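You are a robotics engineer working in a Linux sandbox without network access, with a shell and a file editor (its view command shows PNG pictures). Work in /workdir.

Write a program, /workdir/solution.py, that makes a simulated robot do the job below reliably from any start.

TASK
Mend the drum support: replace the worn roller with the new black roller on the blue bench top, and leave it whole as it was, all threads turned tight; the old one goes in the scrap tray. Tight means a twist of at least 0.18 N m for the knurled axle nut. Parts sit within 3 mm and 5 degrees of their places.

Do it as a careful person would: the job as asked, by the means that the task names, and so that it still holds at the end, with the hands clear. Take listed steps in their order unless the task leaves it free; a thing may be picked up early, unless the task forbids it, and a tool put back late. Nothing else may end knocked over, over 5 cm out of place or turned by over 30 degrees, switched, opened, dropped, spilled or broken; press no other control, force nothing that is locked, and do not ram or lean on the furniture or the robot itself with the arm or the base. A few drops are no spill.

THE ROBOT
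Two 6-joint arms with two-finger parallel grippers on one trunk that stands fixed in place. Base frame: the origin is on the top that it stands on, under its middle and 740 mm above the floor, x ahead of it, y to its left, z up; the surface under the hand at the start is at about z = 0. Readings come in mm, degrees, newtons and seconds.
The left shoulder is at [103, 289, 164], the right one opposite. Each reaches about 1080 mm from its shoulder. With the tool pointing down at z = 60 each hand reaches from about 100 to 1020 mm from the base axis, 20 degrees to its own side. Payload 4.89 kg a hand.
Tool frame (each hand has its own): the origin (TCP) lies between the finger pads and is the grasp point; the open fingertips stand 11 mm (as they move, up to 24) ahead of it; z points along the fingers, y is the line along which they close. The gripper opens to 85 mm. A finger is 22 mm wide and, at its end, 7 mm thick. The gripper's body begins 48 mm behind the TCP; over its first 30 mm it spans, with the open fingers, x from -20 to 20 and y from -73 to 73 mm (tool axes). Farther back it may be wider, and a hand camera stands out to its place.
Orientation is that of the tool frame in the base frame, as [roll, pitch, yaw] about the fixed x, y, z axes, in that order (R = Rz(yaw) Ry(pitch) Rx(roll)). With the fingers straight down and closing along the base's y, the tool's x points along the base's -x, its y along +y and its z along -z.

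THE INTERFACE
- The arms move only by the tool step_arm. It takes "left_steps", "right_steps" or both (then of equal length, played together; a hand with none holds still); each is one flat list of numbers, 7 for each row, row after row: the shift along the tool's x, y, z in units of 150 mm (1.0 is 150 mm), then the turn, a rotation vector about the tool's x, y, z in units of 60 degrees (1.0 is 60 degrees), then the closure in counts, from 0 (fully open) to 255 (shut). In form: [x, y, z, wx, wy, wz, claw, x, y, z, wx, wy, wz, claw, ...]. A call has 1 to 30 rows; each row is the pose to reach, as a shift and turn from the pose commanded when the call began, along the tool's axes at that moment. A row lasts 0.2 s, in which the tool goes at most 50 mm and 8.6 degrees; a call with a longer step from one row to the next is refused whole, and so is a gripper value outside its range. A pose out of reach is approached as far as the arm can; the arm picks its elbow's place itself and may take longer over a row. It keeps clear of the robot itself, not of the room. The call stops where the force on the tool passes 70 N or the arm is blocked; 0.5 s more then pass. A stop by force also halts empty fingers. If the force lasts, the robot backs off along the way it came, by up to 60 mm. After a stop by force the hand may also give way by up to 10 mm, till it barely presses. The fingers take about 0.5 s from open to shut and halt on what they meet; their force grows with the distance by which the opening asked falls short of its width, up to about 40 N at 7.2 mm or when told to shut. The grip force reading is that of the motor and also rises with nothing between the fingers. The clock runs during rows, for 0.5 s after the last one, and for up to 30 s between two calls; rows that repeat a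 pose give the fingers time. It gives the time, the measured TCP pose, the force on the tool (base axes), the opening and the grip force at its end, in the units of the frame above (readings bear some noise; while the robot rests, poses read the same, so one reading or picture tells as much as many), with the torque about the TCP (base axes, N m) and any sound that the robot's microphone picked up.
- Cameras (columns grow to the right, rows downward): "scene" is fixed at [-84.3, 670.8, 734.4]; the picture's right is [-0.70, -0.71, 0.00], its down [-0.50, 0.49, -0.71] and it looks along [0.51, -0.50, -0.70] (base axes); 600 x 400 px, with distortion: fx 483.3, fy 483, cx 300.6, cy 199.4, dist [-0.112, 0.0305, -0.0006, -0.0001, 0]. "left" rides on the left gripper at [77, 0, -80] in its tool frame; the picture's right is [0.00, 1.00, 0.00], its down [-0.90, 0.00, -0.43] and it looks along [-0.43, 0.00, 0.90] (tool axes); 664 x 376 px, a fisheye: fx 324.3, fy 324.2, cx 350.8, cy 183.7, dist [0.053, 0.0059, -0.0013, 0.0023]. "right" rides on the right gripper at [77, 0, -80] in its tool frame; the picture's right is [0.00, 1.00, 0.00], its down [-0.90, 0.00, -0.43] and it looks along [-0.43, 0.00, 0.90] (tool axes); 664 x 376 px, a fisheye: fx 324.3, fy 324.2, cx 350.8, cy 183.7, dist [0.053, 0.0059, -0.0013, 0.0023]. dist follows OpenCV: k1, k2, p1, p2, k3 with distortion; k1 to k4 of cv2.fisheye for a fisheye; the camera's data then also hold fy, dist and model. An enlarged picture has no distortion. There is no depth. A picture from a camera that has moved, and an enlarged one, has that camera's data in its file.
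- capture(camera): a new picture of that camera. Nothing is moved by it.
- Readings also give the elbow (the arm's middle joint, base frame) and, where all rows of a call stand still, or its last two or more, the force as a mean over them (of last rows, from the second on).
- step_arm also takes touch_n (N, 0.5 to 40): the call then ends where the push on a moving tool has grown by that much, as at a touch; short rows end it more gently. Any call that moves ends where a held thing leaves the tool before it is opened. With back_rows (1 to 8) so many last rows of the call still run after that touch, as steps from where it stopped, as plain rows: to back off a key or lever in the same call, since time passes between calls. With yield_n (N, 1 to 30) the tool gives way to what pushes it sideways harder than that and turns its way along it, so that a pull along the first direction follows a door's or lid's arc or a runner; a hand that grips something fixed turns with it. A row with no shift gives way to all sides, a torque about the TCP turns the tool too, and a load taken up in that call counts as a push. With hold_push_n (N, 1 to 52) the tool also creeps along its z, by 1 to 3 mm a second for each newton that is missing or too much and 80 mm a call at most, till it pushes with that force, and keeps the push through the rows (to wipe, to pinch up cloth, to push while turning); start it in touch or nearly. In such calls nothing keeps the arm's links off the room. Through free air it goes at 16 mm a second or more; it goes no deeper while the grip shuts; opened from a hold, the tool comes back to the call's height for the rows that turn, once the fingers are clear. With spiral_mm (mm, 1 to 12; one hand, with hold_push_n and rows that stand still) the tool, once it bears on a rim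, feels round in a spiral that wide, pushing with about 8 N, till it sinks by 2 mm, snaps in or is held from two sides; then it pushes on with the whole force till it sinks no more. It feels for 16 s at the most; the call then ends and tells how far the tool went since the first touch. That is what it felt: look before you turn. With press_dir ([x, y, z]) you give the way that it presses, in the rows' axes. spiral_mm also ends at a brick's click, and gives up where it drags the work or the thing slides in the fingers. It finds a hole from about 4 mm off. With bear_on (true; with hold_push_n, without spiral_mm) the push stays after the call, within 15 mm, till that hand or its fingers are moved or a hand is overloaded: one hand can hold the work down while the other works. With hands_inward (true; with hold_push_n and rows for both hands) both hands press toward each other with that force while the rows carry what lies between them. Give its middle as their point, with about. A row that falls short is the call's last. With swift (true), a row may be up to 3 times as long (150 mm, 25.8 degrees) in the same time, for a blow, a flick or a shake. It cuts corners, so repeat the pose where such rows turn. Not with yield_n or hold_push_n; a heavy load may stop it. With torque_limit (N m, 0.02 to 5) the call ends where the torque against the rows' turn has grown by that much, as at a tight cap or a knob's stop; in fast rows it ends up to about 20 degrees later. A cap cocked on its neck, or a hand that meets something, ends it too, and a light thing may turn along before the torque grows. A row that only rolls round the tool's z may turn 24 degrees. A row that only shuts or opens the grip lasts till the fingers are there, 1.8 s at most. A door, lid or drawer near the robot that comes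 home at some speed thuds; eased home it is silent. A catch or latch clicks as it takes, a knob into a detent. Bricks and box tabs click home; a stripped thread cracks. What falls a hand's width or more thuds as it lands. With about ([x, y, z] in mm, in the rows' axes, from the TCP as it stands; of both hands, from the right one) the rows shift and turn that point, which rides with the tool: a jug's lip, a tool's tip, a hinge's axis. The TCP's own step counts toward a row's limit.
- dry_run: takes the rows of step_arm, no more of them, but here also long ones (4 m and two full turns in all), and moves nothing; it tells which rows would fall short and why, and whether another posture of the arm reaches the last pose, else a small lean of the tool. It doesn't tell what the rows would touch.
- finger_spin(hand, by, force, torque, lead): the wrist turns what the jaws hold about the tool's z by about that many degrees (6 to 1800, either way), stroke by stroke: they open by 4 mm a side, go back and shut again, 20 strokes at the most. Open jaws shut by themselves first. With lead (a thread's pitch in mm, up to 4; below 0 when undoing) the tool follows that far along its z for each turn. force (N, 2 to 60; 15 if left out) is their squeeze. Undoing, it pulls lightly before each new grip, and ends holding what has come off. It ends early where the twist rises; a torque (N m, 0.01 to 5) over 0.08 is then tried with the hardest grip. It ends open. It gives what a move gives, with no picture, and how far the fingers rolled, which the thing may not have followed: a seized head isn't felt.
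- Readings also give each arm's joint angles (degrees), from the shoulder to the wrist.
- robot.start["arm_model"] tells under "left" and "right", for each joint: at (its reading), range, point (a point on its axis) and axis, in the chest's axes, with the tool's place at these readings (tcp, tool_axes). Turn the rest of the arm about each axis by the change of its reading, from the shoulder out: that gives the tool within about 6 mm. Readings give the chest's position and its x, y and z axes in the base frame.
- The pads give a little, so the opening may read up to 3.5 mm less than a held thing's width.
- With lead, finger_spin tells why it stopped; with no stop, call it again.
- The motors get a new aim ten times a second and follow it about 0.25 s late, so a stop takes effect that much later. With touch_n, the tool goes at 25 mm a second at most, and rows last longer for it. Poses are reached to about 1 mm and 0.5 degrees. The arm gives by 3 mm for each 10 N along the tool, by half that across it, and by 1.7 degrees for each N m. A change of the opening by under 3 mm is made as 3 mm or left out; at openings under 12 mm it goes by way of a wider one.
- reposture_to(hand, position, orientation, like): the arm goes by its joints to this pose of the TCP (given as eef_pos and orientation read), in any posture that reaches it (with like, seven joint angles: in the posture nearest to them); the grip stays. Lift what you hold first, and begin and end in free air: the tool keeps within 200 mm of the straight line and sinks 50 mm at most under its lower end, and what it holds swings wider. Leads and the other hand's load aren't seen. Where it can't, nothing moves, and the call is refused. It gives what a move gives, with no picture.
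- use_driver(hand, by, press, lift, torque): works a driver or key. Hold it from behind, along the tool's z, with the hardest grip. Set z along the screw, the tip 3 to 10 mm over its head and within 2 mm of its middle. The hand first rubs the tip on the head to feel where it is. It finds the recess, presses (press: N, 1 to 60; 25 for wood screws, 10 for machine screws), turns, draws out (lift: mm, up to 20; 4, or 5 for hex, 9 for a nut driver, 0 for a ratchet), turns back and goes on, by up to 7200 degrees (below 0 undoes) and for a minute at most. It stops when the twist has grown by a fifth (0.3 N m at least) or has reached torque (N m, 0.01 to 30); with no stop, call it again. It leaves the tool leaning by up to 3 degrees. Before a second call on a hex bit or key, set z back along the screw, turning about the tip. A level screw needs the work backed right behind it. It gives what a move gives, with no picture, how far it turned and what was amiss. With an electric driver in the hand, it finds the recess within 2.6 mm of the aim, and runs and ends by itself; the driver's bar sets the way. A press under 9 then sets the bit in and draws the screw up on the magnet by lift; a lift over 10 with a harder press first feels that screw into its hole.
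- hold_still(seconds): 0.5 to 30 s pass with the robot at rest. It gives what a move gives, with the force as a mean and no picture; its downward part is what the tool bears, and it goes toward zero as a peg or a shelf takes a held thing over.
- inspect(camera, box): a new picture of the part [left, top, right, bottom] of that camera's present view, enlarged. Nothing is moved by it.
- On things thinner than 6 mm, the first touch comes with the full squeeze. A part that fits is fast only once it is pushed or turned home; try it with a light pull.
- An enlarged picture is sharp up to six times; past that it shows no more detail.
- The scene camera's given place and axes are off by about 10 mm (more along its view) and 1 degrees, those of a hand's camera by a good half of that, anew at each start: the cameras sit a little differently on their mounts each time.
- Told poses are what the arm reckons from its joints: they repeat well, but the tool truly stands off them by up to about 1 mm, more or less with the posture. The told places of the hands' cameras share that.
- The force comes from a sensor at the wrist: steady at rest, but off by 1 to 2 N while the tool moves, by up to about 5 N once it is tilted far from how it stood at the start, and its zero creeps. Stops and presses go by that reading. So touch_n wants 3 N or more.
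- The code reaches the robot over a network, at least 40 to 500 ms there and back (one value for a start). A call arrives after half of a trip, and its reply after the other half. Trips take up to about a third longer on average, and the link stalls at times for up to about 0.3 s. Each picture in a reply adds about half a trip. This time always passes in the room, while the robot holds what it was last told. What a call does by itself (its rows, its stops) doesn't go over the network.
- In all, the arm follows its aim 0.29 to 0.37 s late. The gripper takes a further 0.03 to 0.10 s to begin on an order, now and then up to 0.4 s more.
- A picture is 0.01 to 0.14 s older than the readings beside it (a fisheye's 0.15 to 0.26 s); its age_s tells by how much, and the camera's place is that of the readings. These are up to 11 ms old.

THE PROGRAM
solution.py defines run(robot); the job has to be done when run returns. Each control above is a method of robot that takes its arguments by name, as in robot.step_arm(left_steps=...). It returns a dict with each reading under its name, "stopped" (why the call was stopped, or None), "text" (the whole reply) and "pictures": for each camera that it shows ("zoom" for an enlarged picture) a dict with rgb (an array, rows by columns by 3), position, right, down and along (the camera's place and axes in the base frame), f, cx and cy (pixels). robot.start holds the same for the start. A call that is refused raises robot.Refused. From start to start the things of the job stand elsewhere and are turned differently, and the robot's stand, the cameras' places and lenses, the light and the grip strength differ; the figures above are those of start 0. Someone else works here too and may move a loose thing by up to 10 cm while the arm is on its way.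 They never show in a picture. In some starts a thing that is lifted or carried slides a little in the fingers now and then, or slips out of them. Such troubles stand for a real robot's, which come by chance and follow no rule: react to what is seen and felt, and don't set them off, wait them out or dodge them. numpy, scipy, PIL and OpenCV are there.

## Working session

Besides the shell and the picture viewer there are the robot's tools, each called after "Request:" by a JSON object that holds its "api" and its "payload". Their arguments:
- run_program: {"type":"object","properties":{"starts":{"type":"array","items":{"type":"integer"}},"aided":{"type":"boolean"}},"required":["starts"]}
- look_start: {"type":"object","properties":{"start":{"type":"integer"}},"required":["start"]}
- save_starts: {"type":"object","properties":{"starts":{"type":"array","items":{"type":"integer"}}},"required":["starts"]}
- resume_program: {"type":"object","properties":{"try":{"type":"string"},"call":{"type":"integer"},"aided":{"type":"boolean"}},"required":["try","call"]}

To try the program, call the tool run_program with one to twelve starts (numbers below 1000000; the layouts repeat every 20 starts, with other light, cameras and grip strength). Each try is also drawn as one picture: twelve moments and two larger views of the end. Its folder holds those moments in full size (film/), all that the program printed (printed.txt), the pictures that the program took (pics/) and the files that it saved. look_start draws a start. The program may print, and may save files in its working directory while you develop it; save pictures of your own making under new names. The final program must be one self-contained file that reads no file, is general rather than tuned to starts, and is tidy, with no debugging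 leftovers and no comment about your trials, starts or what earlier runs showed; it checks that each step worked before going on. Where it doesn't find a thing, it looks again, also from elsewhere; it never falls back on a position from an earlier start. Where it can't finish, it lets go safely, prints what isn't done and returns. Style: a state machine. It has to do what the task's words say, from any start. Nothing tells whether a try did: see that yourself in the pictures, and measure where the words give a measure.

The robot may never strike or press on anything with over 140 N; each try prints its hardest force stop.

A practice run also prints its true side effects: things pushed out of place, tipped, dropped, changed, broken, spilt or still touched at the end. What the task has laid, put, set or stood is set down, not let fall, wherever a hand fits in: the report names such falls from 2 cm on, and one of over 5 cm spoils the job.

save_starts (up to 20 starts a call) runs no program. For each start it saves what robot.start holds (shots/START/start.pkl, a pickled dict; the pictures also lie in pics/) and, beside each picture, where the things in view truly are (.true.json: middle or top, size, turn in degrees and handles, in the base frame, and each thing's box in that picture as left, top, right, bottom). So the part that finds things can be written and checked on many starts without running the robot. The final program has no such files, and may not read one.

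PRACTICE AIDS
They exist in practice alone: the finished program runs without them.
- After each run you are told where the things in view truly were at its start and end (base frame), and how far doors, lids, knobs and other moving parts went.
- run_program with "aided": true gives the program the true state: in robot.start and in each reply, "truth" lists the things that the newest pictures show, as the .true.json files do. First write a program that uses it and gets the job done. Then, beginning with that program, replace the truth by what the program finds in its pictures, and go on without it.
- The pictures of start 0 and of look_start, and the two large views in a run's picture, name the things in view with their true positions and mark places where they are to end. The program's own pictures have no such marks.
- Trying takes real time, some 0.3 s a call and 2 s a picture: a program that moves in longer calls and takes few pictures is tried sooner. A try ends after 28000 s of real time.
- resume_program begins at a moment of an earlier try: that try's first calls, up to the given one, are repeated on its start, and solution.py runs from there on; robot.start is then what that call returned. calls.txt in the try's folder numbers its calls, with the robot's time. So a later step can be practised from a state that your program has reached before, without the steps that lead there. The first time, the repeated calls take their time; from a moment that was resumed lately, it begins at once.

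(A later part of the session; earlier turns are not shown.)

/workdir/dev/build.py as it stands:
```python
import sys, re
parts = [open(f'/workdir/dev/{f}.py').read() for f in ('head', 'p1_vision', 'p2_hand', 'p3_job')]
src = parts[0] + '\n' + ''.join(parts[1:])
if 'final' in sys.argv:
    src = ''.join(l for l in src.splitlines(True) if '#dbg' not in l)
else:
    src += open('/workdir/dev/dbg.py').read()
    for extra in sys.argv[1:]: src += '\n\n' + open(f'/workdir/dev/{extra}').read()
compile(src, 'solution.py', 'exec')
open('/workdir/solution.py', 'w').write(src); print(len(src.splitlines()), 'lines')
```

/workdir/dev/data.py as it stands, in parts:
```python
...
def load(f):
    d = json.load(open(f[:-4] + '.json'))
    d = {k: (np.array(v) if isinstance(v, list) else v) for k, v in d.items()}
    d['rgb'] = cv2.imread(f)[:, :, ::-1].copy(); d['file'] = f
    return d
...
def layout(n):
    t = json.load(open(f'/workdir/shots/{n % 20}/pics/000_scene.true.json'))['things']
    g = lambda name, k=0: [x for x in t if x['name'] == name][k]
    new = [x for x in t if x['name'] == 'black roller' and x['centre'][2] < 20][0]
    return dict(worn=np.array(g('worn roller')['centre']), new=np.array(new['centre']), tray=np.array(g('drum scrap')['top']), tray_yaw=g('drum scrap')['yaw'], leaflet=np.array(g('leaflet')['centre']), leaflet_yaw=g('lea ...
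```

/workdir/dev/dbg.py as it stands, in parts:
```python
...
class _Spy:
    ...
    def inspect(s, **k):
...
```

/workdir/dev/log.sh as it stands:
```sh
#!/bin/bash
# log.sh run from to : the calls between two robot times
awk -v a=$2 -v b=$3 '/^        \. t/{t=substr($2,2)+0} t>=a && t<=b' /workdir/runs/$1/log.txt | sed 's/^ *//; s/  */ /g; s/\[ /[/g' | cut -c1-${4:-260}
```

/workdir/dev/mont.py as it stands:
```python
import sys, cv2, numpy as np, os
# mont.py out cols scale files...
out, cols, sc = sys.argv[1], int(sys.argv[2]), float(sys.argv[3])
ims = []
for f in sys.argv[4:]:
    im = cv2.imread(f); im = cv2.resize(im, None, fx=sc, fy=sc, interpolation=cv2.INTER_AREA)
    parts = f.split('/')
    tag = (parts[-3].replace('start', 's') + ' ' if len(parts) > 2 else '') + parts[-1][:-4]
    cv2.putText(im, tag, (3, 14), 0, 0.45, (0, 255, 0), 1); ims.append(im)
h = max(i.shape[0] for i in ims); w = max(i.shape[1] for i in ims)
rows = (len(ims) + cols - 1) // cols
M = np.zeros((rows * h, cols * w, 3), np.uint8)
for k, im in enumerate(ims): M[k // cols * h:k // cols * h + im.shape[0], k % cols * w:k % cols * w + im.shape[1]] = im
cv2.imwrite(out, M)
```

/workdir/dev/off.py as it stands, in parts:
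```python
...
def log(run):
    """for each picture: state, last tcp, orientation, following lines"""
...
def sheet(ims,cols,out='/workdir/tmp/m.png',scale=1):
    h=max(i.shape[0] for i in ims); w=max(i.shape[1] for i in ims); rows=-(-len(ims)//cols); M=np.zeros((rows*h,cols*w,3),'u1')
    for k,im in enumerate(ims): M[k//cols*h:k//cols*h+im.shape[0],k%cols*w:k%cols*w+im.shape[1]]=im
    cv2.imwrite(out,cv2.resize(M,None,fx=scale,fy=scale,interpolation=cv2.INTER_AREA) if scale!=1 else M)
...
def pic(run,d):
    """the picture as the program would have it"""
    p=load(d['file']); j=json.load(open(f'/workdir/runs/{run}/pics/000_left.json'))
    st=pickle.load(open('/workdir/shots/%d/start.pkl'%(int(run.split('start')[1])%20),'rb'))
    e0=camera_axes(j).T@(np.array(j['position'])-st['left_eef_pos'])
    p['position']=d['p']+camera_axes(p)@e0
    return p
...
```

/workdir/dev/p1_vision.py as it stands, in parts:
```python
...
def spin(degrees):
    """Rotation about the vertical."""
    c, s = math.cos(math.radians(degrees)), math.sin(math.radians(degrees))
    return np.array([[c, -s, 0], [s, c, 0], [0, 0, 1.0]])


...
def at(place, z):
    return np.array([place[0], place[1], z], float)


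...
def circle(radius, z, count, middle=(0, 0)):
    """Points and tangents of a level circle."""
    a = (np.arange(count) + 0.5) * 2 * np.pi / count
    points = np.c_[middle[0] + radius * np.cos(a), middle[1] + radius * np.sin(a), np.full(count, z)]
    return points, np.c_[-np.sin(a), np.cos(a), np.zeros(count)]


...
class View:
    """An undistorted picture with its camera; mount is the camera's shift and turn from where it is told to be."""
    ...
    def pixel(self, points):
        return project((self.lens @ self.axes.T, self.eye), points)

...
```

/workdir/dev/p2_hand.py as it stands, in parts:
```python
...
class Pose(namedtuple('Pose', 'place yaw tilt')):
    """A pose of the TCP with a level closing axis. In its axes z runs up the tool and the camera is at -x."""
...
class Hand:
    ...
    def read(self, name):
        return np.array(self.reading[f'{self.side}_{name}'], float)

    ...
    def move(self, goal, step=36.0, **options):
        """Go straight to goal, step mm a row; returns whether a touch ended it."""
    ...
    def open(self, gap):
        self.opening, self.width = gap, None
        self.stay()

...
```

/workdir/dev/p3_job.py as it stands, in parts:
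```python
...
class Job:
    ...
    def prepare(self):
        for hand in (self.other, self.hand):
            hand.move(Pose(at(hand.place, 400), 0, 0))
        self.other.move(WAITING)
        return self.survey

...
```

```bash
cd /workdir; dev/log.sh 016_start44 425 490 260 | sed 's/head pan.*//'; echo; dev/log.sh 016_start47 392 412 260| sed 's/head pan.*//'
```

```text
. t427.7 n15 {'torque_limit': 0.1} p[251.7 150.4 79.9] o[-180. -0.1 -15.8] F[-1.8 1.9 -0.1] T[0.04 -0.06 0.01] g29.9 j-165 
. t429.4 n1 p[251.7 150.5 79.9] o[-180. 0. -16.] F[-0.4 -0.2 -0.1] T[0.01 -0.05 0.01] g43.9 j-165 
. t433.2 n15 p[251.9 150. 79.4] o[-180. 0.1 -45.6] F[-0.1 -0.4 -0.4] T[0.06 -0.02 0. ] g43.9 j165 
. t434.5 n1 p[251.5 150. 80. ] o[-180. 0.1 -45.8] F[-0.6 0.1 -0.3] T[-0.01 -0.07 0.01] g29.9 j165 
. t437.7 n15 {'torque_limit': 0.1} p[252. 150.1 79.4] o[179.9 0.1 124.9] F[2.1 -7.7 0.5] T[0.21 -0.21 -0.02] g28.8 j-24 stopped in row 11 (left hand): the torque grew by the amount asked; the commanded pose is now the measured one 
. t438.8 n1 p[251.7 150.1 79.4] o[179.8 0.1 123.2] F[2.1 -6.9 -0.1] T[-0.15 -0.06 0.09] g28.8 j-26 
. t439.9 n1 p[251.7 150.1 79.4] o[179.8 0.1 119.2] F[2.1 -7.5 -0.3] T[-0.09 0.02 0.11] g28.8 j-30 
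. t441.0 n1 p[251.6 150.1 79.4] o[179.8 0.1 115.4] F[1.7 -7.5 0.9] T[-0.07 -0.07 0.14] g28.8 j-34 
. t442.1 n1 p[251.5 150.1 79.4] o[179.8 0. 111.5] F[1.7 -6.9 -0.3] T[-0.18 -0.06 0.16] g28.8 j-38 
. t443.3 n1 p[251.4 150. 79.4] o[179.8 0. 107.4] F[3. -7.4 -0.4] T[-0.14 0.14 0.23] g28.8 j-42 
. t444.4 n1 p[251.4 150.1 79.4] o[179.9 0. 103.6] F[1.5 -6.5 -0.9] T[-0.18 0. 0.26] g28.8 j-46 
. t445.4 n1 p[251.3 150.3 79.4] o[179.9 0. 99.7] F[2.6 -7.1 0.2] T[-0.06 0.11 0.33] g29.2 j-50 
== let_go knurled nut 445.4
. t447.1 n1 p[251.5 150.4 79.1] o[-180. -0.1 99.5] F[0.3 -0.1 0.2] T[0.02 0.05 0.01] g43.2 j-50 
. t448.8 n4 p[250.9 151.3 135.4] o[-179.6 -0.3 99.1] F[0.1 -0.5 -0.3] T[0.06 0.02 0. ] g43.2 j-50 
. t450.5 n4 p[250.8 151.3 135.1] o[179.9 -0.5 -179.7] F[-0.4 -0.9 -0.5] T[0.12 -0.06 -0.01] g43.2 j31 
. t452.1 n2 p[252.2 151. 135.2] o[179.9 -0.4 -179.9] F[0.4 -0.9 -0.1] T[0.11 0.06 0. ] g43.2 j31 
# picture knurled axle nut [251.0, 151.0, 60.0] y-94 t0
plate [251.42 151.43 0.24] 1.0
on axle knurled nut [0.2 -0.1 -0.21] 0.63 0.84
== choose knurled nut 452.1
== pick_up fluff cap 452.1
. t455.0 n4 p[152.9 149.2 135.2] o[179.9 -0.4 -179.9] F[-0.4 -0.1 -0.3] T[0.01 -0.06 0. ] g32.0 j43 
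hover for [152.55 149.85 26.25] 0 0
# picture 
standing fluff cap [152.35 149.15 0. ] 1.0 [152.35 149.68] 0.72
. t460.6 n4 {'touch_n': 5} p[151.4 150.4 34.8] o[179.9 -0.4 -179.9] F[-0.1 0.4 -0.1] T[-0.07 -0.01 0.03] g32.0 j43 
. t462.0 n2 {'touch_n': 5} p[151.7 149.4 26.3] o[179.9 -0.4 -179.9] F[-0.3 -0.7 0.6] T[0.1 -0.05 0.03] g32.0 j43 
. t463.3 n1 p[151.7 149.4 26.3] o[179.9 -0.4 -179.9] F[-0.1 -0.6 0.7] T[0.09 0. 0.02] g17.9 j43 
. t465.6 n7 p[152.2 148.9 134.6] o[179.5 -0.5 -179.9] F[-0.2 -0.6 -0.3] T[0.07 -0.03 -0.01] g17.9 j43 
== choose fluff cap 465.6
== put_on fluff cap 465.6
. t467.6 n4 p[252.1 151.7 134.4] o[179.6 -0.4 -179.9] F[0.1 -0.9 -1.1] T[0.12 0.01 0.02] g17.9 j31 
# picture fluff cap [252.0, 152.0, 117.0] y-90 t1
plate [251.45 151.04 0.24] 1.0
grip fluff cap [0.45 0.14 -17.55 -0.18] 0.56 was [0.65 0.28 -17.55 0. ] vs axle [1.09 0.8 ]
. t469.8 n2 {'touch_n': 5} p[251.1 150.7 117.4] o[179.6 -0.4 -179.9] F[0.2 -0.7 -0.3] T[0.09 0.02 0.03] g17.9 j31 
. t471.2 n2 {'touch_n': 5} p[251. 150.5 109.1] o[179.6 -0.4 -179.9] F[-0.9 -0.8 -0.2] T[0.11 -0.13 0.02] g17.9 j31 
. t473.6 n9 {'touch_n': 4} p[250.7 151.2 98. ] o[179.6 -0.5 -179.9] F[0.3 -0.4 0.7] T[0.04 0.04 0.02] g17.9 j31 stopped in row 8 (left hand): TOUCH 
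put on True [-0.36 0.3 -1.75]
== press_home fluff cap 473.6
. t475.6 n12 {'touch_n': 10} p[250.6 151.3 96.9] o[179.7 -0.4 -179.8] F[1. -0.7 -3.1] T[0. 0.01 0.03] g17.9 j31 stopped in row 6 (left hand): TOUCH heard: snap
press 10 [-0.46 0.4 0.15]
. t476.9 n2 p[250.6 151.3 96.9] o[179.7 -0.4 -179.8] F[0.7 -0.2 -3.9] T[0. 0.03 0.02] g17.9 j31 
. t479.7 n11 {'touch_n': 20} p[250.6 151.3 96.8] o[179.5 -0.5 -179.9] F[0.1 -0.7 0.1] T[0.13 0.04 0.03] g17.9 j31 stopped in row 10 (left hand): TOUCH 
press 20 [-0.46 0.4 0.05]
. t481.0 n2 p[250.6 151.3 96.8] o[179.6 -0.5 -179.9] F[0.3 -0.2 -0.2] T[0.06 0.04 0.02] g17.9 j31 
. t484.1 n11 {'touch_n': 25} p[251.2 151.2 95.4] o[179.5 -0.4 -179.9] F[-4.8 3.5 21.1] T[0.12 0.13 0.03] g17.9 j31 
press 25 [0.14 0.3 -1.35]
. t485.3 n2 p[251.2 151.2 95.4] o[179.5 -0.4 -179.9] F[-0.2 0. 2.7] T[0.1 0.05 0.02] g17.9 j31 
== let_go fluff cap 485.3
. t486.6 n1 p[250.9 151. 94.3] o[179.5 -0.4 -179.9] F[0.1 -0.5 -0.4] T[0.06 0.01 0.02] g32.0 j31 
. t488.1 n3 p[250.8 151.2 134.9] o[179.6 -0.4 -179.9] F[-0.3 -0.6 -0.9] T[0.09 -0.05 -0.01] g32.0 j31 
. t489.2 n1 p[250.8 151.1 134.8] o[179.5 -0.4 -179.9] F[-0.2 -0.8 -1. ] T[0.12 -0.04 0. ] g32.0 j31 

. t393.9 n7 p[171.5 80.9 135. ] o[180. -0.1 179.7] F[0. 0.1 0.5] T[0.01 0. -0.02] g18.0 j49 
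== choose fluff cap 393.9
== put_on fluff cap 393.9
. t395.8 n5 p[250.5 -0.2 135. ] o[180. -0.1 179.7] F[-0.4 0. 0.1] T[0.02 -0.05 -0.02] g18.0 j48 
# picture fluff cap [250.0, 0.0, 117.0] y-90 t0
plate [250.93 0.72 -0.01] 1.0
grip fluff cap [0.05 -0.09 -17.45 -0.34] 0.51 was [-0.45 0.17 -17.45 0. ] vs axle [-0.38 -1.01]
. t397.7 n2 {'touch_n': 5} p[251.2 1.1 117. ] o[180. -0.1 179.7] F[0.2 0.2 0.3] T[-0.01 0.03 -0.02] g18.0 j48 
. t399.0 n2 {'touch_n': 5} p[250.3 0.7 108.9] o[180. -0.1 179.7] F[-0.5 0.1 0.4] T[0. -0.06 -0.01] g18.0 j48 
. t401.2 n9 {'touch_n': 4} p[251.3 0.5 98. ] o[180. -0.1 179.7] F[-0.6 0.7 0.9] T[-0.08 -0.02 -0.01] g18.0 j48 stopped in row 8 (left hand): TOUCH 
put on True [0.32 -0.31 -1.65]
== press_home fluff cap 401.2
. t403.1 n12 {'touch_n': 10} p[250.9 0.5 96.7] o[180. -0.1 179.7] F[0. -0.4 -1.7] T[-0.04 -0.06 -0.03] g18.0 j48 stopped in row 6 (left hand): TOUCH heard: snap
press 10 [-0.08 -0.31 0.05]
. t404.3 n2 p[250.9 0.5 96.7] o[180. -0.1 179.7] F[-0.1 -0.2 -2.6] T[0.01 -0.06 -0.03] g18.0 j48 
. t407.1 n11 {'touch_n': 20} p[250.9 0.5 96.7] o[180. -0.1 179.7] F[-0.6 0.5 0.9] T[-0.01 -0.07 -0.03] g18.0 j48 stopped in row 11 (left hand): TOUCH 
press 20 [-0.08 -0.31 0.05]
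. t408.2 n2 p[250.9 0.5 96.7] o[180. -0.1 179.7] F[-0.4 0.4 0.5] T[-0.01 -0.08 -0.03] g18.0 j48 
. t411.2 n11 {'touch_n': 25} p[250.9 0.5 96.7] o[180. -0.1 179.7] F[-0.4 0.5 1.2] T[0.01 -0.06 -0.02] g18.0 j48 stopped in row 11 (left hand): TOUCH 
press 25 [-0.08 -0.31 0.05]
```

```bash
cd /workdir/dev; cat data.py; python -c "
import pickle,numpy as np
np.set_printoptions(precision=1,suppress=True)
s=pickle.load(open('/workdir/shots/3/start.pkl','rb'))
m=s['arm_model']['left']
for k,v in m.items(): print(k,np.array(v))
print(s['left_elbow'],s['left_eef_pos'],s['left_joint angles'],s['chest position'])
"; grep -h -o "the left [a-z ]* leant[^|]*" /workdir/runs/01[3-6]*/log.txt | sort | uniq -c; grep -n "leant" /workdir/runs/01[3-6]*/log.txt | cut -c1-120; cat mock.py t_geo.py
```

```text
import json, glob, cv2, numpy as np
def load(f):
    d = json.load(open(f[:-4] + '.json'))
    d = {k: (np.array(v) if isinstance(v, list) else v) for k, v in d.items()}
    d['rgb'] = cv2.imread(f)[:, :, ::-1].copy(); d['file'] = f
    return d
def zooms(run): return [load(f) for f in sorted(glob.glob(f'/workdir/runs/{run}/pics/*zoom.png'))]
def layout(n):
    t = json.load(open(f'/workdir/shots/{n % 20}/pics/000_scene.true.json'))['things']
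    g = lambda name, k=0: [x for x in t if x['name'] == name][k]
    new = [x for x in t if x['name'] == 'black roller' and x['centre'][2] < 20][0]
    return dict(worn=np.array(g('worn roller')['centre']), new=np.array(new['centre']), tray=np.array(g('drum scrap')['top']), tray_yaw=g('drum scrap')['yaw'], leaflet=np.array(g('leaflet')['centre']), leaflet_yaw=g('leaflet')['yaw'])
at [20.2 11.3  0.  82.3 93.6 90.  20.2]
range [[-170.  170.]
 [ -95.  112.]
 [   0.    0.]
 [   2.  164.]
 [ -66.  273.]
 [-170.  170.]
 [-175.  175.]]
point [[ 60.  420.    0. ]
 [ 12.2 290.5   0. ]
 [ 12.2 290.5   0. ]
 [135.7 384.6 416.8]
 [502.7 249.2 392.2]
 [458.8 130.1 392.2]
 [552.6  95.4 292.2]]
axis [[ 0.   0.  -1. ]
 [ 0.3  0.9  0. ]
 [ 0.   0.   0. ]
 [ 0.3  0.9  0. ]
 [-0.3 -0.9  0. ]
 [ 0.9 -0.3  0. ]
 [ 0.   0.   1. ]]
slides [False False False False False False False]
tcp [552.6  95.4 150.2]
tool_axes [[-1.  0.  0.]
 [ 0.  1. -0.]
 [ 0. -0. -1.]]
[135.9, 385.0, 581.0] [552.5, 95.3, 314.0] [20.2, 11.3, 0.0, 82.3, 93.6, 90.0, 20.2] [0.1, -0.2, 164.1]
      1 the left forearm leant on something, up to 5 N
/workdir/runs/016_start43/log.txt:163:        . t190.1 n4 {'touch_n': 5} p[ 431.  -284.    42.7] o[ 180.     0.2 -179.9]
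"""Kinematic stand-in with replayed pictures, to catch plain errors before a real try."""
import pickle, sys
from data import *
from scipy.spatial.transform import Rotation as Rot
ns={}; exec(compile(open('/workdir/solution.py').read(),'solution.py','exec'),ns)
class Mock:
    Refused=ValueError
    def __init__(s,n,run):
        s.start=pickle.load(open(f'/workdir/shots/{n}/start.pkl','rb')); s.r=dict(s.start); s.Z=zooms(run); s.yaw={'left':0,'right':0}
    def step_arm(s,**k):
        side='left' if 'left_steps' in k else 'right'; rows=np.array(k[side+'_steps']).reshape(-1,7); assert len(rows)<=30
        assert (np.linalg.norm(np.diff(np.r_[[np.zeros(3)],rows[:,:3]],axis=0),axis=1)<=1/3).all()
        r=dict(s.r); R=Rot.from_euler('xyz',r[side+'_orientation'],degrees=True)
        p=np.array(r[side+'_eef_pos'])+R.apply(rows[-1,:3]*150); r[side+'_eef_pos']=list(p)
        R=R*Rot.from_rotvec(rows[-1,3:6]*60,degrees=True); r[side+'_orientation']=list(R.as_euler('xyz',degrees=True))
        s.yaw[side]-=rows[-1,5]*60
        if side=='left':
            d=p[:2]-[60,420]; r['left_joint angles']=[0]*6+[s.yaw[side]-np.degrees(np.arctan2(d[1],d[0])+np.arcsin(min(1,134/np.linalg.norm(d))))]
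        r['stopped']=None; r['text']=''; s.r=r; return r
    def dry_run(s,**k): return {'text':''}
    def inspect(s,**k): print(k); return {'pictures':{'zoom':s.Z.pop(0) if len(s.Z)>1 else s.Z[0]}}
ns['run'](Mock(5,'012_start25'))
from off import *
runs=['011_start1','011_start7','011_start12','011_start16']+['012_start%d'%i for i in (2,23,24,25,26,33,34,39)]
PL=Plate(); cal={}
for run in runs:
    L=layout(int(run.split('start')[1])); views=[View(p,np.zeros(6)) for p in zooms(run)[2:6]]
    x,q=calib(views,at(L['worn'],0)+[5,-8,0]); items=[(v,s) for v in views for s in (PL,CAP,WORN,NUT)]
    def sights(x,items=items): return [v.sight(at(x[6:8],0 if s is PL else s.seat),spin(x[8]),x[:6]) for v,s in items]
    cal[run]=(x,items,sights)
names=['END','HALF','TOP','HOLE_X','HOLE_Y','HOLE_R','capseat','shoulder','topr','caph','nutseat']
def setg(g):
    for n,v in zip(names[:6],g): setattr(PL,n,v)
    CAP.seat=g[6]; CAP.profile=np.array([(9,0),(9,g[7]),(g[8],g[9])])-(0,g[9]/2); NUT.seat=g[10]
g=np.array([PL.END,PL.HALF,PL.TOP,PL.HOLE_X,PL.HOLE_Y,PL.HOLE_R,CAP.seat,14.5,6.9,17.4,NUT.seat])
for it,reach in enumerate((5,4,3,3,3)):
    H=np.diag([.01,.01,.01,.01,.01,.01,.01,.1,.1,1e3,.1]); b=np.zeros(len(g)); blocks=[]; rs=[]
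    for run,(x,items,sights) in cal.items():
        setg(g); marks=[]
        for (v,s),sg in zip(items,sights(x)):
            P,px,n=drawn(s,sg); o,w=edges_near(v,px,n,reach)
            if s is WORN: w=w*(np.hypot(*P[:,:2].T)>27)
            if s is NUT: w=w*(np.hypot(*P[:,:2].T)>14)
            marks.append((px+o[:,None]*n,n,w))
        def mis(x,g):
            setg(g); out=[]
            for (v,s),sg,m in zip(items,sights(x),marks):
                px=drawn(s,sg)[1]
                if len(px)!=len(m[0]): px=px[np.argmin(np.linalg.norm(px[None]-m[0][:,None],axis=2),1)]
                out.append(np.sum((px-m[0])*m[1],1))
            return np.concatenate(out)
        r=mis(x,g); w=np.concatenate([m[2] for m in marks])/(1+(r/(0.4*reach))**2)**2
        Jx=np.array([mis(x+1e-4*d,g)-r for d in np.eye(9)]).T/1e-4; Jg=np.array([mis(x,g+1e-4*d)-r for d in np.eye(len(g))]).T/1e-4
        ok=(np.abs(Jx).max(1)<200)&(np.abs(Jg).max(1)<200); w=w*ok
        A=Jx.T*w@Jx+np.eye(9)*.05; B=Jx.T*w@Jg; Ai=np.linalg.inv(A)
        H+=Jg.T*w@Jg-B.T@Ai@B; b+=Jg.T*w@r-B.T@Ai@(Jx.T*w@r); blocks.append((x,Ai,B,Jx.T*w@r)); rs.append(np.sqrt((w*r*r).sum()/w.sum()))
    dg=-np.linalg.solve(H,b); g=g+dg
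    for x,Ai,B,c in blocks: x-=Ai@(c+B@dg)
    print(g,np.mean(rs))
for run,(x,items,sights) in cal.items(): print(run,x[:6],x[6:8]-layout(int(run.split('start')[1]))['worn'][:2],round(x[8],2))
```

```bash
cd /workdir; ls runs/016_start43 runs/016_start43/film; grep -n "" runs/016_start43/calls.txt | sed -n 1,5p; grep -E "18[5-9]\.|19[0-6]\." runs/016_start43/calls.txt | cut -c1-150
```

```text
runs/016_start43:
calls.txt
film
film.png
log.txt
pics
printed.txt
solution.py

runs/016_start43/film:
00_0s.png
01_17s.png
02_44s.png
03_64s.png
04_92s.png
05_113s.png
06_145s.png
07_173s.png
08_219s.png
09_260s.png
10_323s.png
11_367s.png
1:1 1.3 s step_arm
2:2 3.0 s step_arm
3:3 6.1 s step_arm
4:4 6.1 s dry_run
5:5 8.2 s step_arm
114 185.4 s step_arm
115 185.4 s inspect
116 190.1 s step_arm
117 191.3 s step_arm
118 193.1 s step_arm
119 194.2 s step_arm
120 196.1 s step_arm
121 196.1 s inspect
122 196.6 s dry_run
123 196.7 s dry_run
```

```bash
cd /workdir/dev; cat x1.py; cat > x2.py <<'EOF'
def _run(robot):
    job = Job(robot); job.prepare(); h = job.hand
    h.move(Pose(np.array([302., 50, 300]), 0, 0)); h.move(Pose(np.array([302., 50, 135]), 0, 0))
    h.move(Pose(np.array([430., -284, 135]), 0, 0))
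    for z in (135, 90, 70, 55, 43):
        h.move(Pose(np.array([430., -284, z]), 0, 0), touch_n=5)
        print('   ', z, h.read('elbow'), h.read('joint angles'))
        if z in (135, 43): robot.inspect(camera='scene', box=[200, 0, 500, 200])
EOF
python build.py x2.py
```

```text
def run(robot):
    robot = _Spy(robot)
    L, R = Hand(robot, 'left'), Hand(robot, 'right')
    P = lambda x, y, z, yaw=0, tilt=0: Pose(np.array([x, y, z], float), yaw, tilt)
    R.move(P(*R.place[:2], 400)); R.move(P(330, -200, 350, 90, 0)); R.move(P(352, -160, 200, 90, -55)); R.move(P(352, -160, 110, 90, -55))
    R.move(P(352, -130, 95, 90, -60)); R.stay(3)
    R.look(0.3, np.array([352, -60, 50.])); R.look(0.17, np.array([352, -60, 65.]))
    R.move(P(352, -110, 150, 90, -40)); R.stay(3)
    R.look(0.2, np.array([352, -60, 55.]))
1112 lines
```

Request:
{"api": "run_program", "payload": {"starts": [43], "aided": true}}

```text
start 43: the program ran to its end; ended at 22 s after 13 calls; force stops 0; side effects: none; picture: runs/017_start43/film.png
truly, at the start (base frame, mm): black roller middle [172.0, 27.0, 13.0], turned 10.0 degrees; keeper ring middle [302.0, 50.0, 48.0], turned -90.0 degrees; black roller middle [302.0, -110.0, 29.0], turned -90.0 degrees; keeper ring middle [302.0, -110.0, 48.0], turned -90.0 degrees; knurled axle nut middle [302.0, 50.0, 60.0], turned -90.0 degrees; fluff cap middle [302.0, 50.0, 79.0], turned -90.0 degrees; knurled axle nut middle [302.0, -110.0, 60.0], turned -90.0 degrees; fluff cap middle [302.0, -110.0, 79.0], turned -90.0 degrees; worn roller middle [302.0, 50.0, 29.0], turned -90.0 degrees; drum scrap top [433.0, -287.0, 4.0], turned -64.0 degrees; leaflet middle [473.0, 71.0, 133.0], turned -92.0 degrees; scrap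 tray middle [433.0, -287.0, 14.0], turned -64.0 degrees; drum support bracket middle [304.0, -30.0, 40.0], turned -90.0 degrees
truly, at the end (base frame, mm): black roller middle [172.0, 27.0, 13.0], turned 10.0 degrees; keeper ring middle [302.0, 50.0, 48.0], turned -90.0 degrees; black roller middle [302.0, -110.0, 29.0], turned -90.0 degrees; keeper ring middle [302.0, -110.0, 48.0], turned -90.0 degrees; knurled axle nut middle [302.0, 50.0, 60.0], turned -90.0 degrees; fluff cap middle [302.0, 50.0, 79.0], turned -90.0 degrees; knurled axle nut middle [302.0, -110.0, 60.0], turned -90.0 degrees; fluff cap middle [302.0, -110.0, 79.0], turned -90.0 degrees; worn roller middle [302.0, 50.0, 29.0], turned -90.0 degrees; drum scrap top [433.0, -287.0, 4.0], turned -64.0 degrees; scrap tray middle [433.0, -287.0, 14.0], turned -64.0 degrees; drum support bracket middle [304.0, -30.0, 40.0], turned -90.0 degrees; leaflet middle [481.0, 68.0, 133.0], turned -91.0 degrees
```

```bash
cd /workdir; tail -16 runs/017_start43/log.txt | cut -c1-200; ls runs/017_start43/pics; python dev/mont.py tmp/m.png 2 1 runs/017_start43/pics/*zoom.png
```

```text
        . t6.0 n12  p[ 299.5 -199.6  650.1] o[-179.8    0.1  180. ] F[-0.4  0.2  0.7] T[-0.02 -0.07 -0.01] g85.2 j18  
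        . t8.5 n9  p[302.6  49.8 300.4] o[ 180.    0. -180.] F[0.7 0.1 0.5] T[0.02 0.11 0.02] g85.2 j39  
        . t10.4 n6  p[301.9  50.4 135.2] o[ 180.    0. -180.] F[-0.2 -0.3  1.2] T[ 0.07 -0.04  0.02] g85.2 j39  
        . t13.3 n11  p[ 429.5 -284.7  134.5] o[ 179.9   -0.1 -180. ] F[-0.3 -0.5  0.3] T[ 0.08 -0.05  0.  ] g85.2 j53  
        . t14.4 n2 {'touch_n': 5} p[ 430.5 -283.7  135.3] o[ 180.    0. -180.] F[-0.3 -1.1  0.4] T[ 0.16 -0.04  0.  ] g85.2 j52  
    135 [238. 177. 464.] [ 52.5  45.2   0.   57.5 102.7  90.   52.5]
        # picture black roller [172.0, 27.0, 13.0] y10 t0; keeper ring [302.0, 50.0, 48.0] y-90 t0; black roller [302.0, -110.0, 29.0] y-90 t0; keeper ring [302.0, -110.0, 48.0] y-90 t0; knurled axle 
        . t17.1 n3 {'touch_n': 5} p[ 430.3 -284.    90. ] o[ 180.    0. -180.] F[0.4 0.  0.8] T[0.01 0.06 0.01] g85.2 j53  
    90 [244.1 169.2 453. ] [ 52.5  47.1   0.   60.9 108.   90.   52.6]
        . t18.8 n2 {'touch_n': 5} p[ 429.8 -283.7   70.2] o[ 180.    0. -180.] F[ 0.2 -0.3  0.3] T[0.07 0.02 0.01] g85.2 j53  
    70 [247.  164.8 447.9] [ 52.6  48.    0.   62.3 110.3  90.   52.6]
        . t20.3 n2 {'touch_n': 5} p[ 429.7 -284.    54.4] o[ 180.    0. -180.] F[-0.2 -0.2  0.6] T[ 0.05 -0.04  0.01] g85.2 j53  the left forearm leant on something, up to 5 N
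    55 [249.  160.8 443. ] [ 52.6  48.9   0.   63.1 112.   90.   52.6]
        . t21.7 n2 {'touch_n': 5} p[ 430.  -284.6   43.2] o[ 180.    0. -180.] F[ 0.6 -0.3  1. ] T[0.08 0.08 0.04] g85.2 j53  
    43 [250.9 159.  439. ] [ 52.6  49.6   0.   63.5 113.2  90.   52.6]
        # picture leaflet [481.0, 68.0, 133.0] y-91 t0
000_left.json
000_left.png
000_right.json
000_right.png
000_scene.json
000_scene.png
010_zoom.json
010_zoom.png
016_zoom.json
016_zoom.png
```

View /workdir/tmp/m.png

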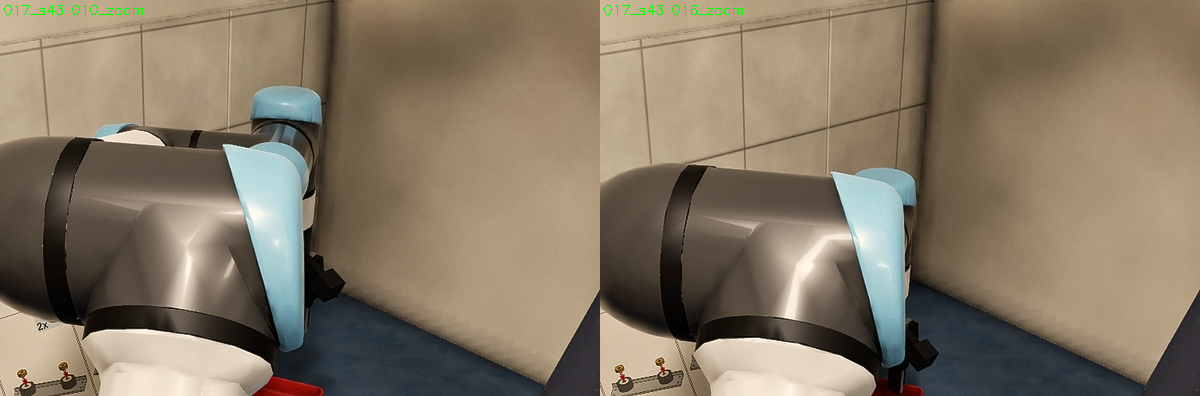

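```bash
cd /workdir/dev; cat > t_leaf.py <<'EOF'
from off import *
ims=[]
for run in ('016_start43','016_start41'):
    lg,mount=log(run); L=layout(int(run.split('start')[1]))
    v=View(pic(run,lg[0]),mount); im=v.rgb[:,:,::-1].astype('u1').copy()
    R=spin(L['leaflet_yaw']+90); foot=at(L['leaflet'],0)-R@(96.5,0,0)
    for run_,c in ((193,(0,0,255)),(134,(0,255,0)),(100,(255,0,0))):
        for y in (-210,210):
            for p in v.pixel(np.linspace(foot+R@(0,y,0),foot+R@(run_,y,265),40)): cv2.circle(im,tuple(np.round(p).astype(int)),1,c,-1)
    ims.append(im)
sheet(ims,2)
EOF
python t_leaf.py
```

```text
(no output)
```

View /workdir/tmp/m.png

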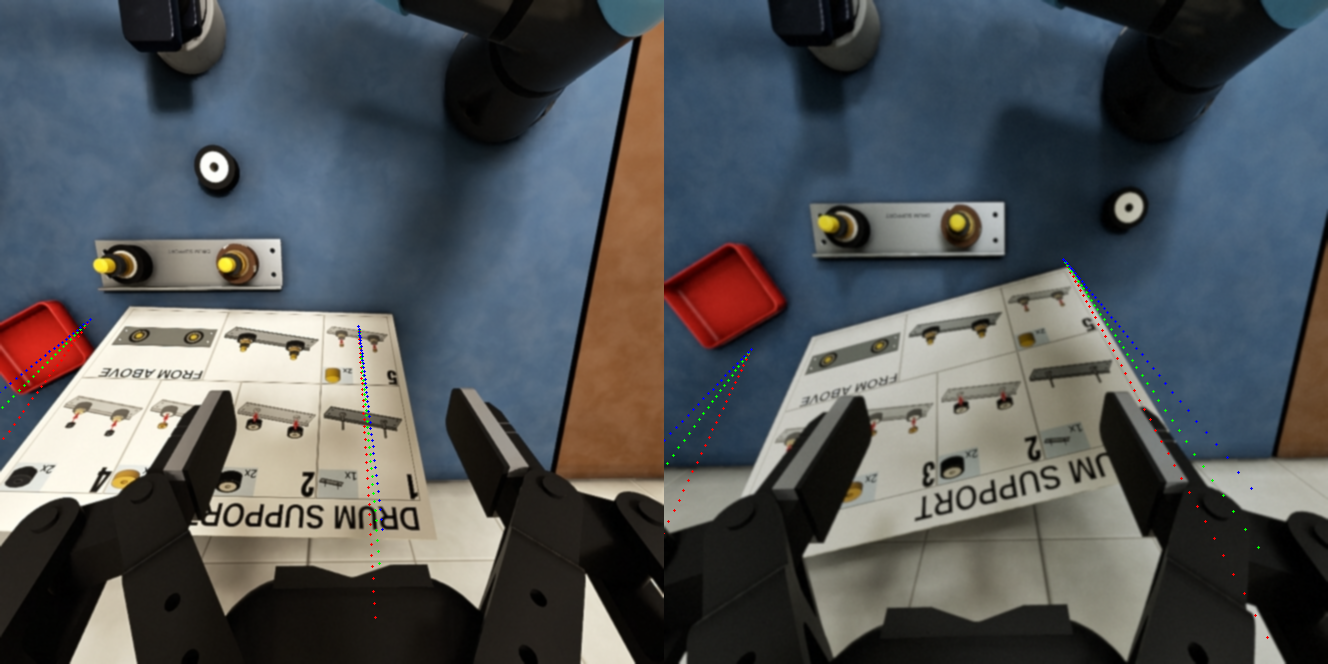

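```bash
cd /workdir/dev; cat > t_leaf.py <<'EOF'
from off import *
ims=[]
run='016_start43'
lg,mount=log(run)
for k in (0,1):
    v=View(pic(run,lg[k]),mount); im=v.rgb[:,:,::-1].astype('u1').copy()
    R=spin(-2); foot=np.array([473,71,0.])-R@(96.5,0,0)
    for run_,c in ((193,(0,0,255)),(134,(0,255,0)),(100,(255,0,0))):
        for p in v.pixel(np.vstack([np.linspace(foot+R@(0,y,0),foot+R@(run_,y,265),30) for y in (-210,210)]+[np.linspace(foot+R@(run_,-210,265),foot+R@(run_,210,265),60)])): cv2.circle(im,tuple(np.round(p).astype(int)),1,c,-1)
    ims.append(im)
sheet(ims,2)
EOF
python t_leaf.py
```

```text
(no output)
```

View /workdir/tmp/m.png

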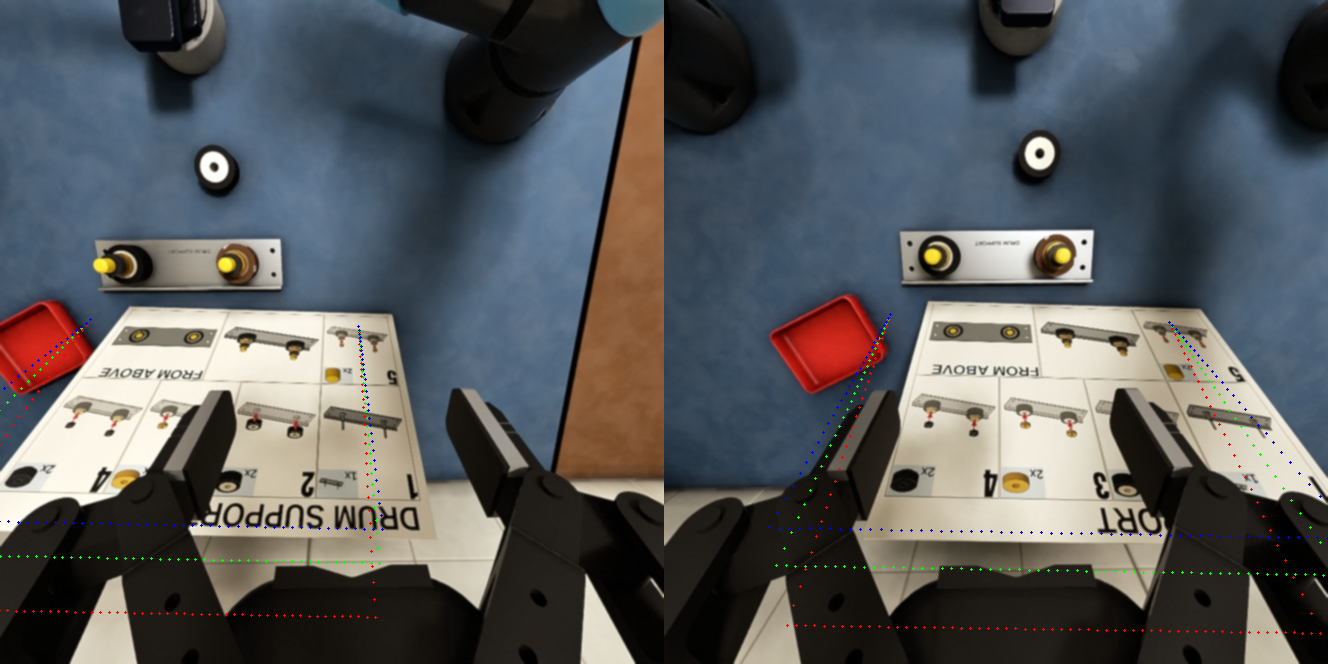

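```bash
cd /workdir/dev; sed -i 's/View(pic(run,lg\[k\]),mount)/View(load(lg[k]["file"]),mount)/; s/((193,(0,0,255)),(134,(0,255,0)),(100,(255,0,0)))/((134,(0,255,0)),(115,(0,0,255)),(96,(255,0,0)))/' t_leaf.py; python t_leaf.py
```

```text
(no output)
```

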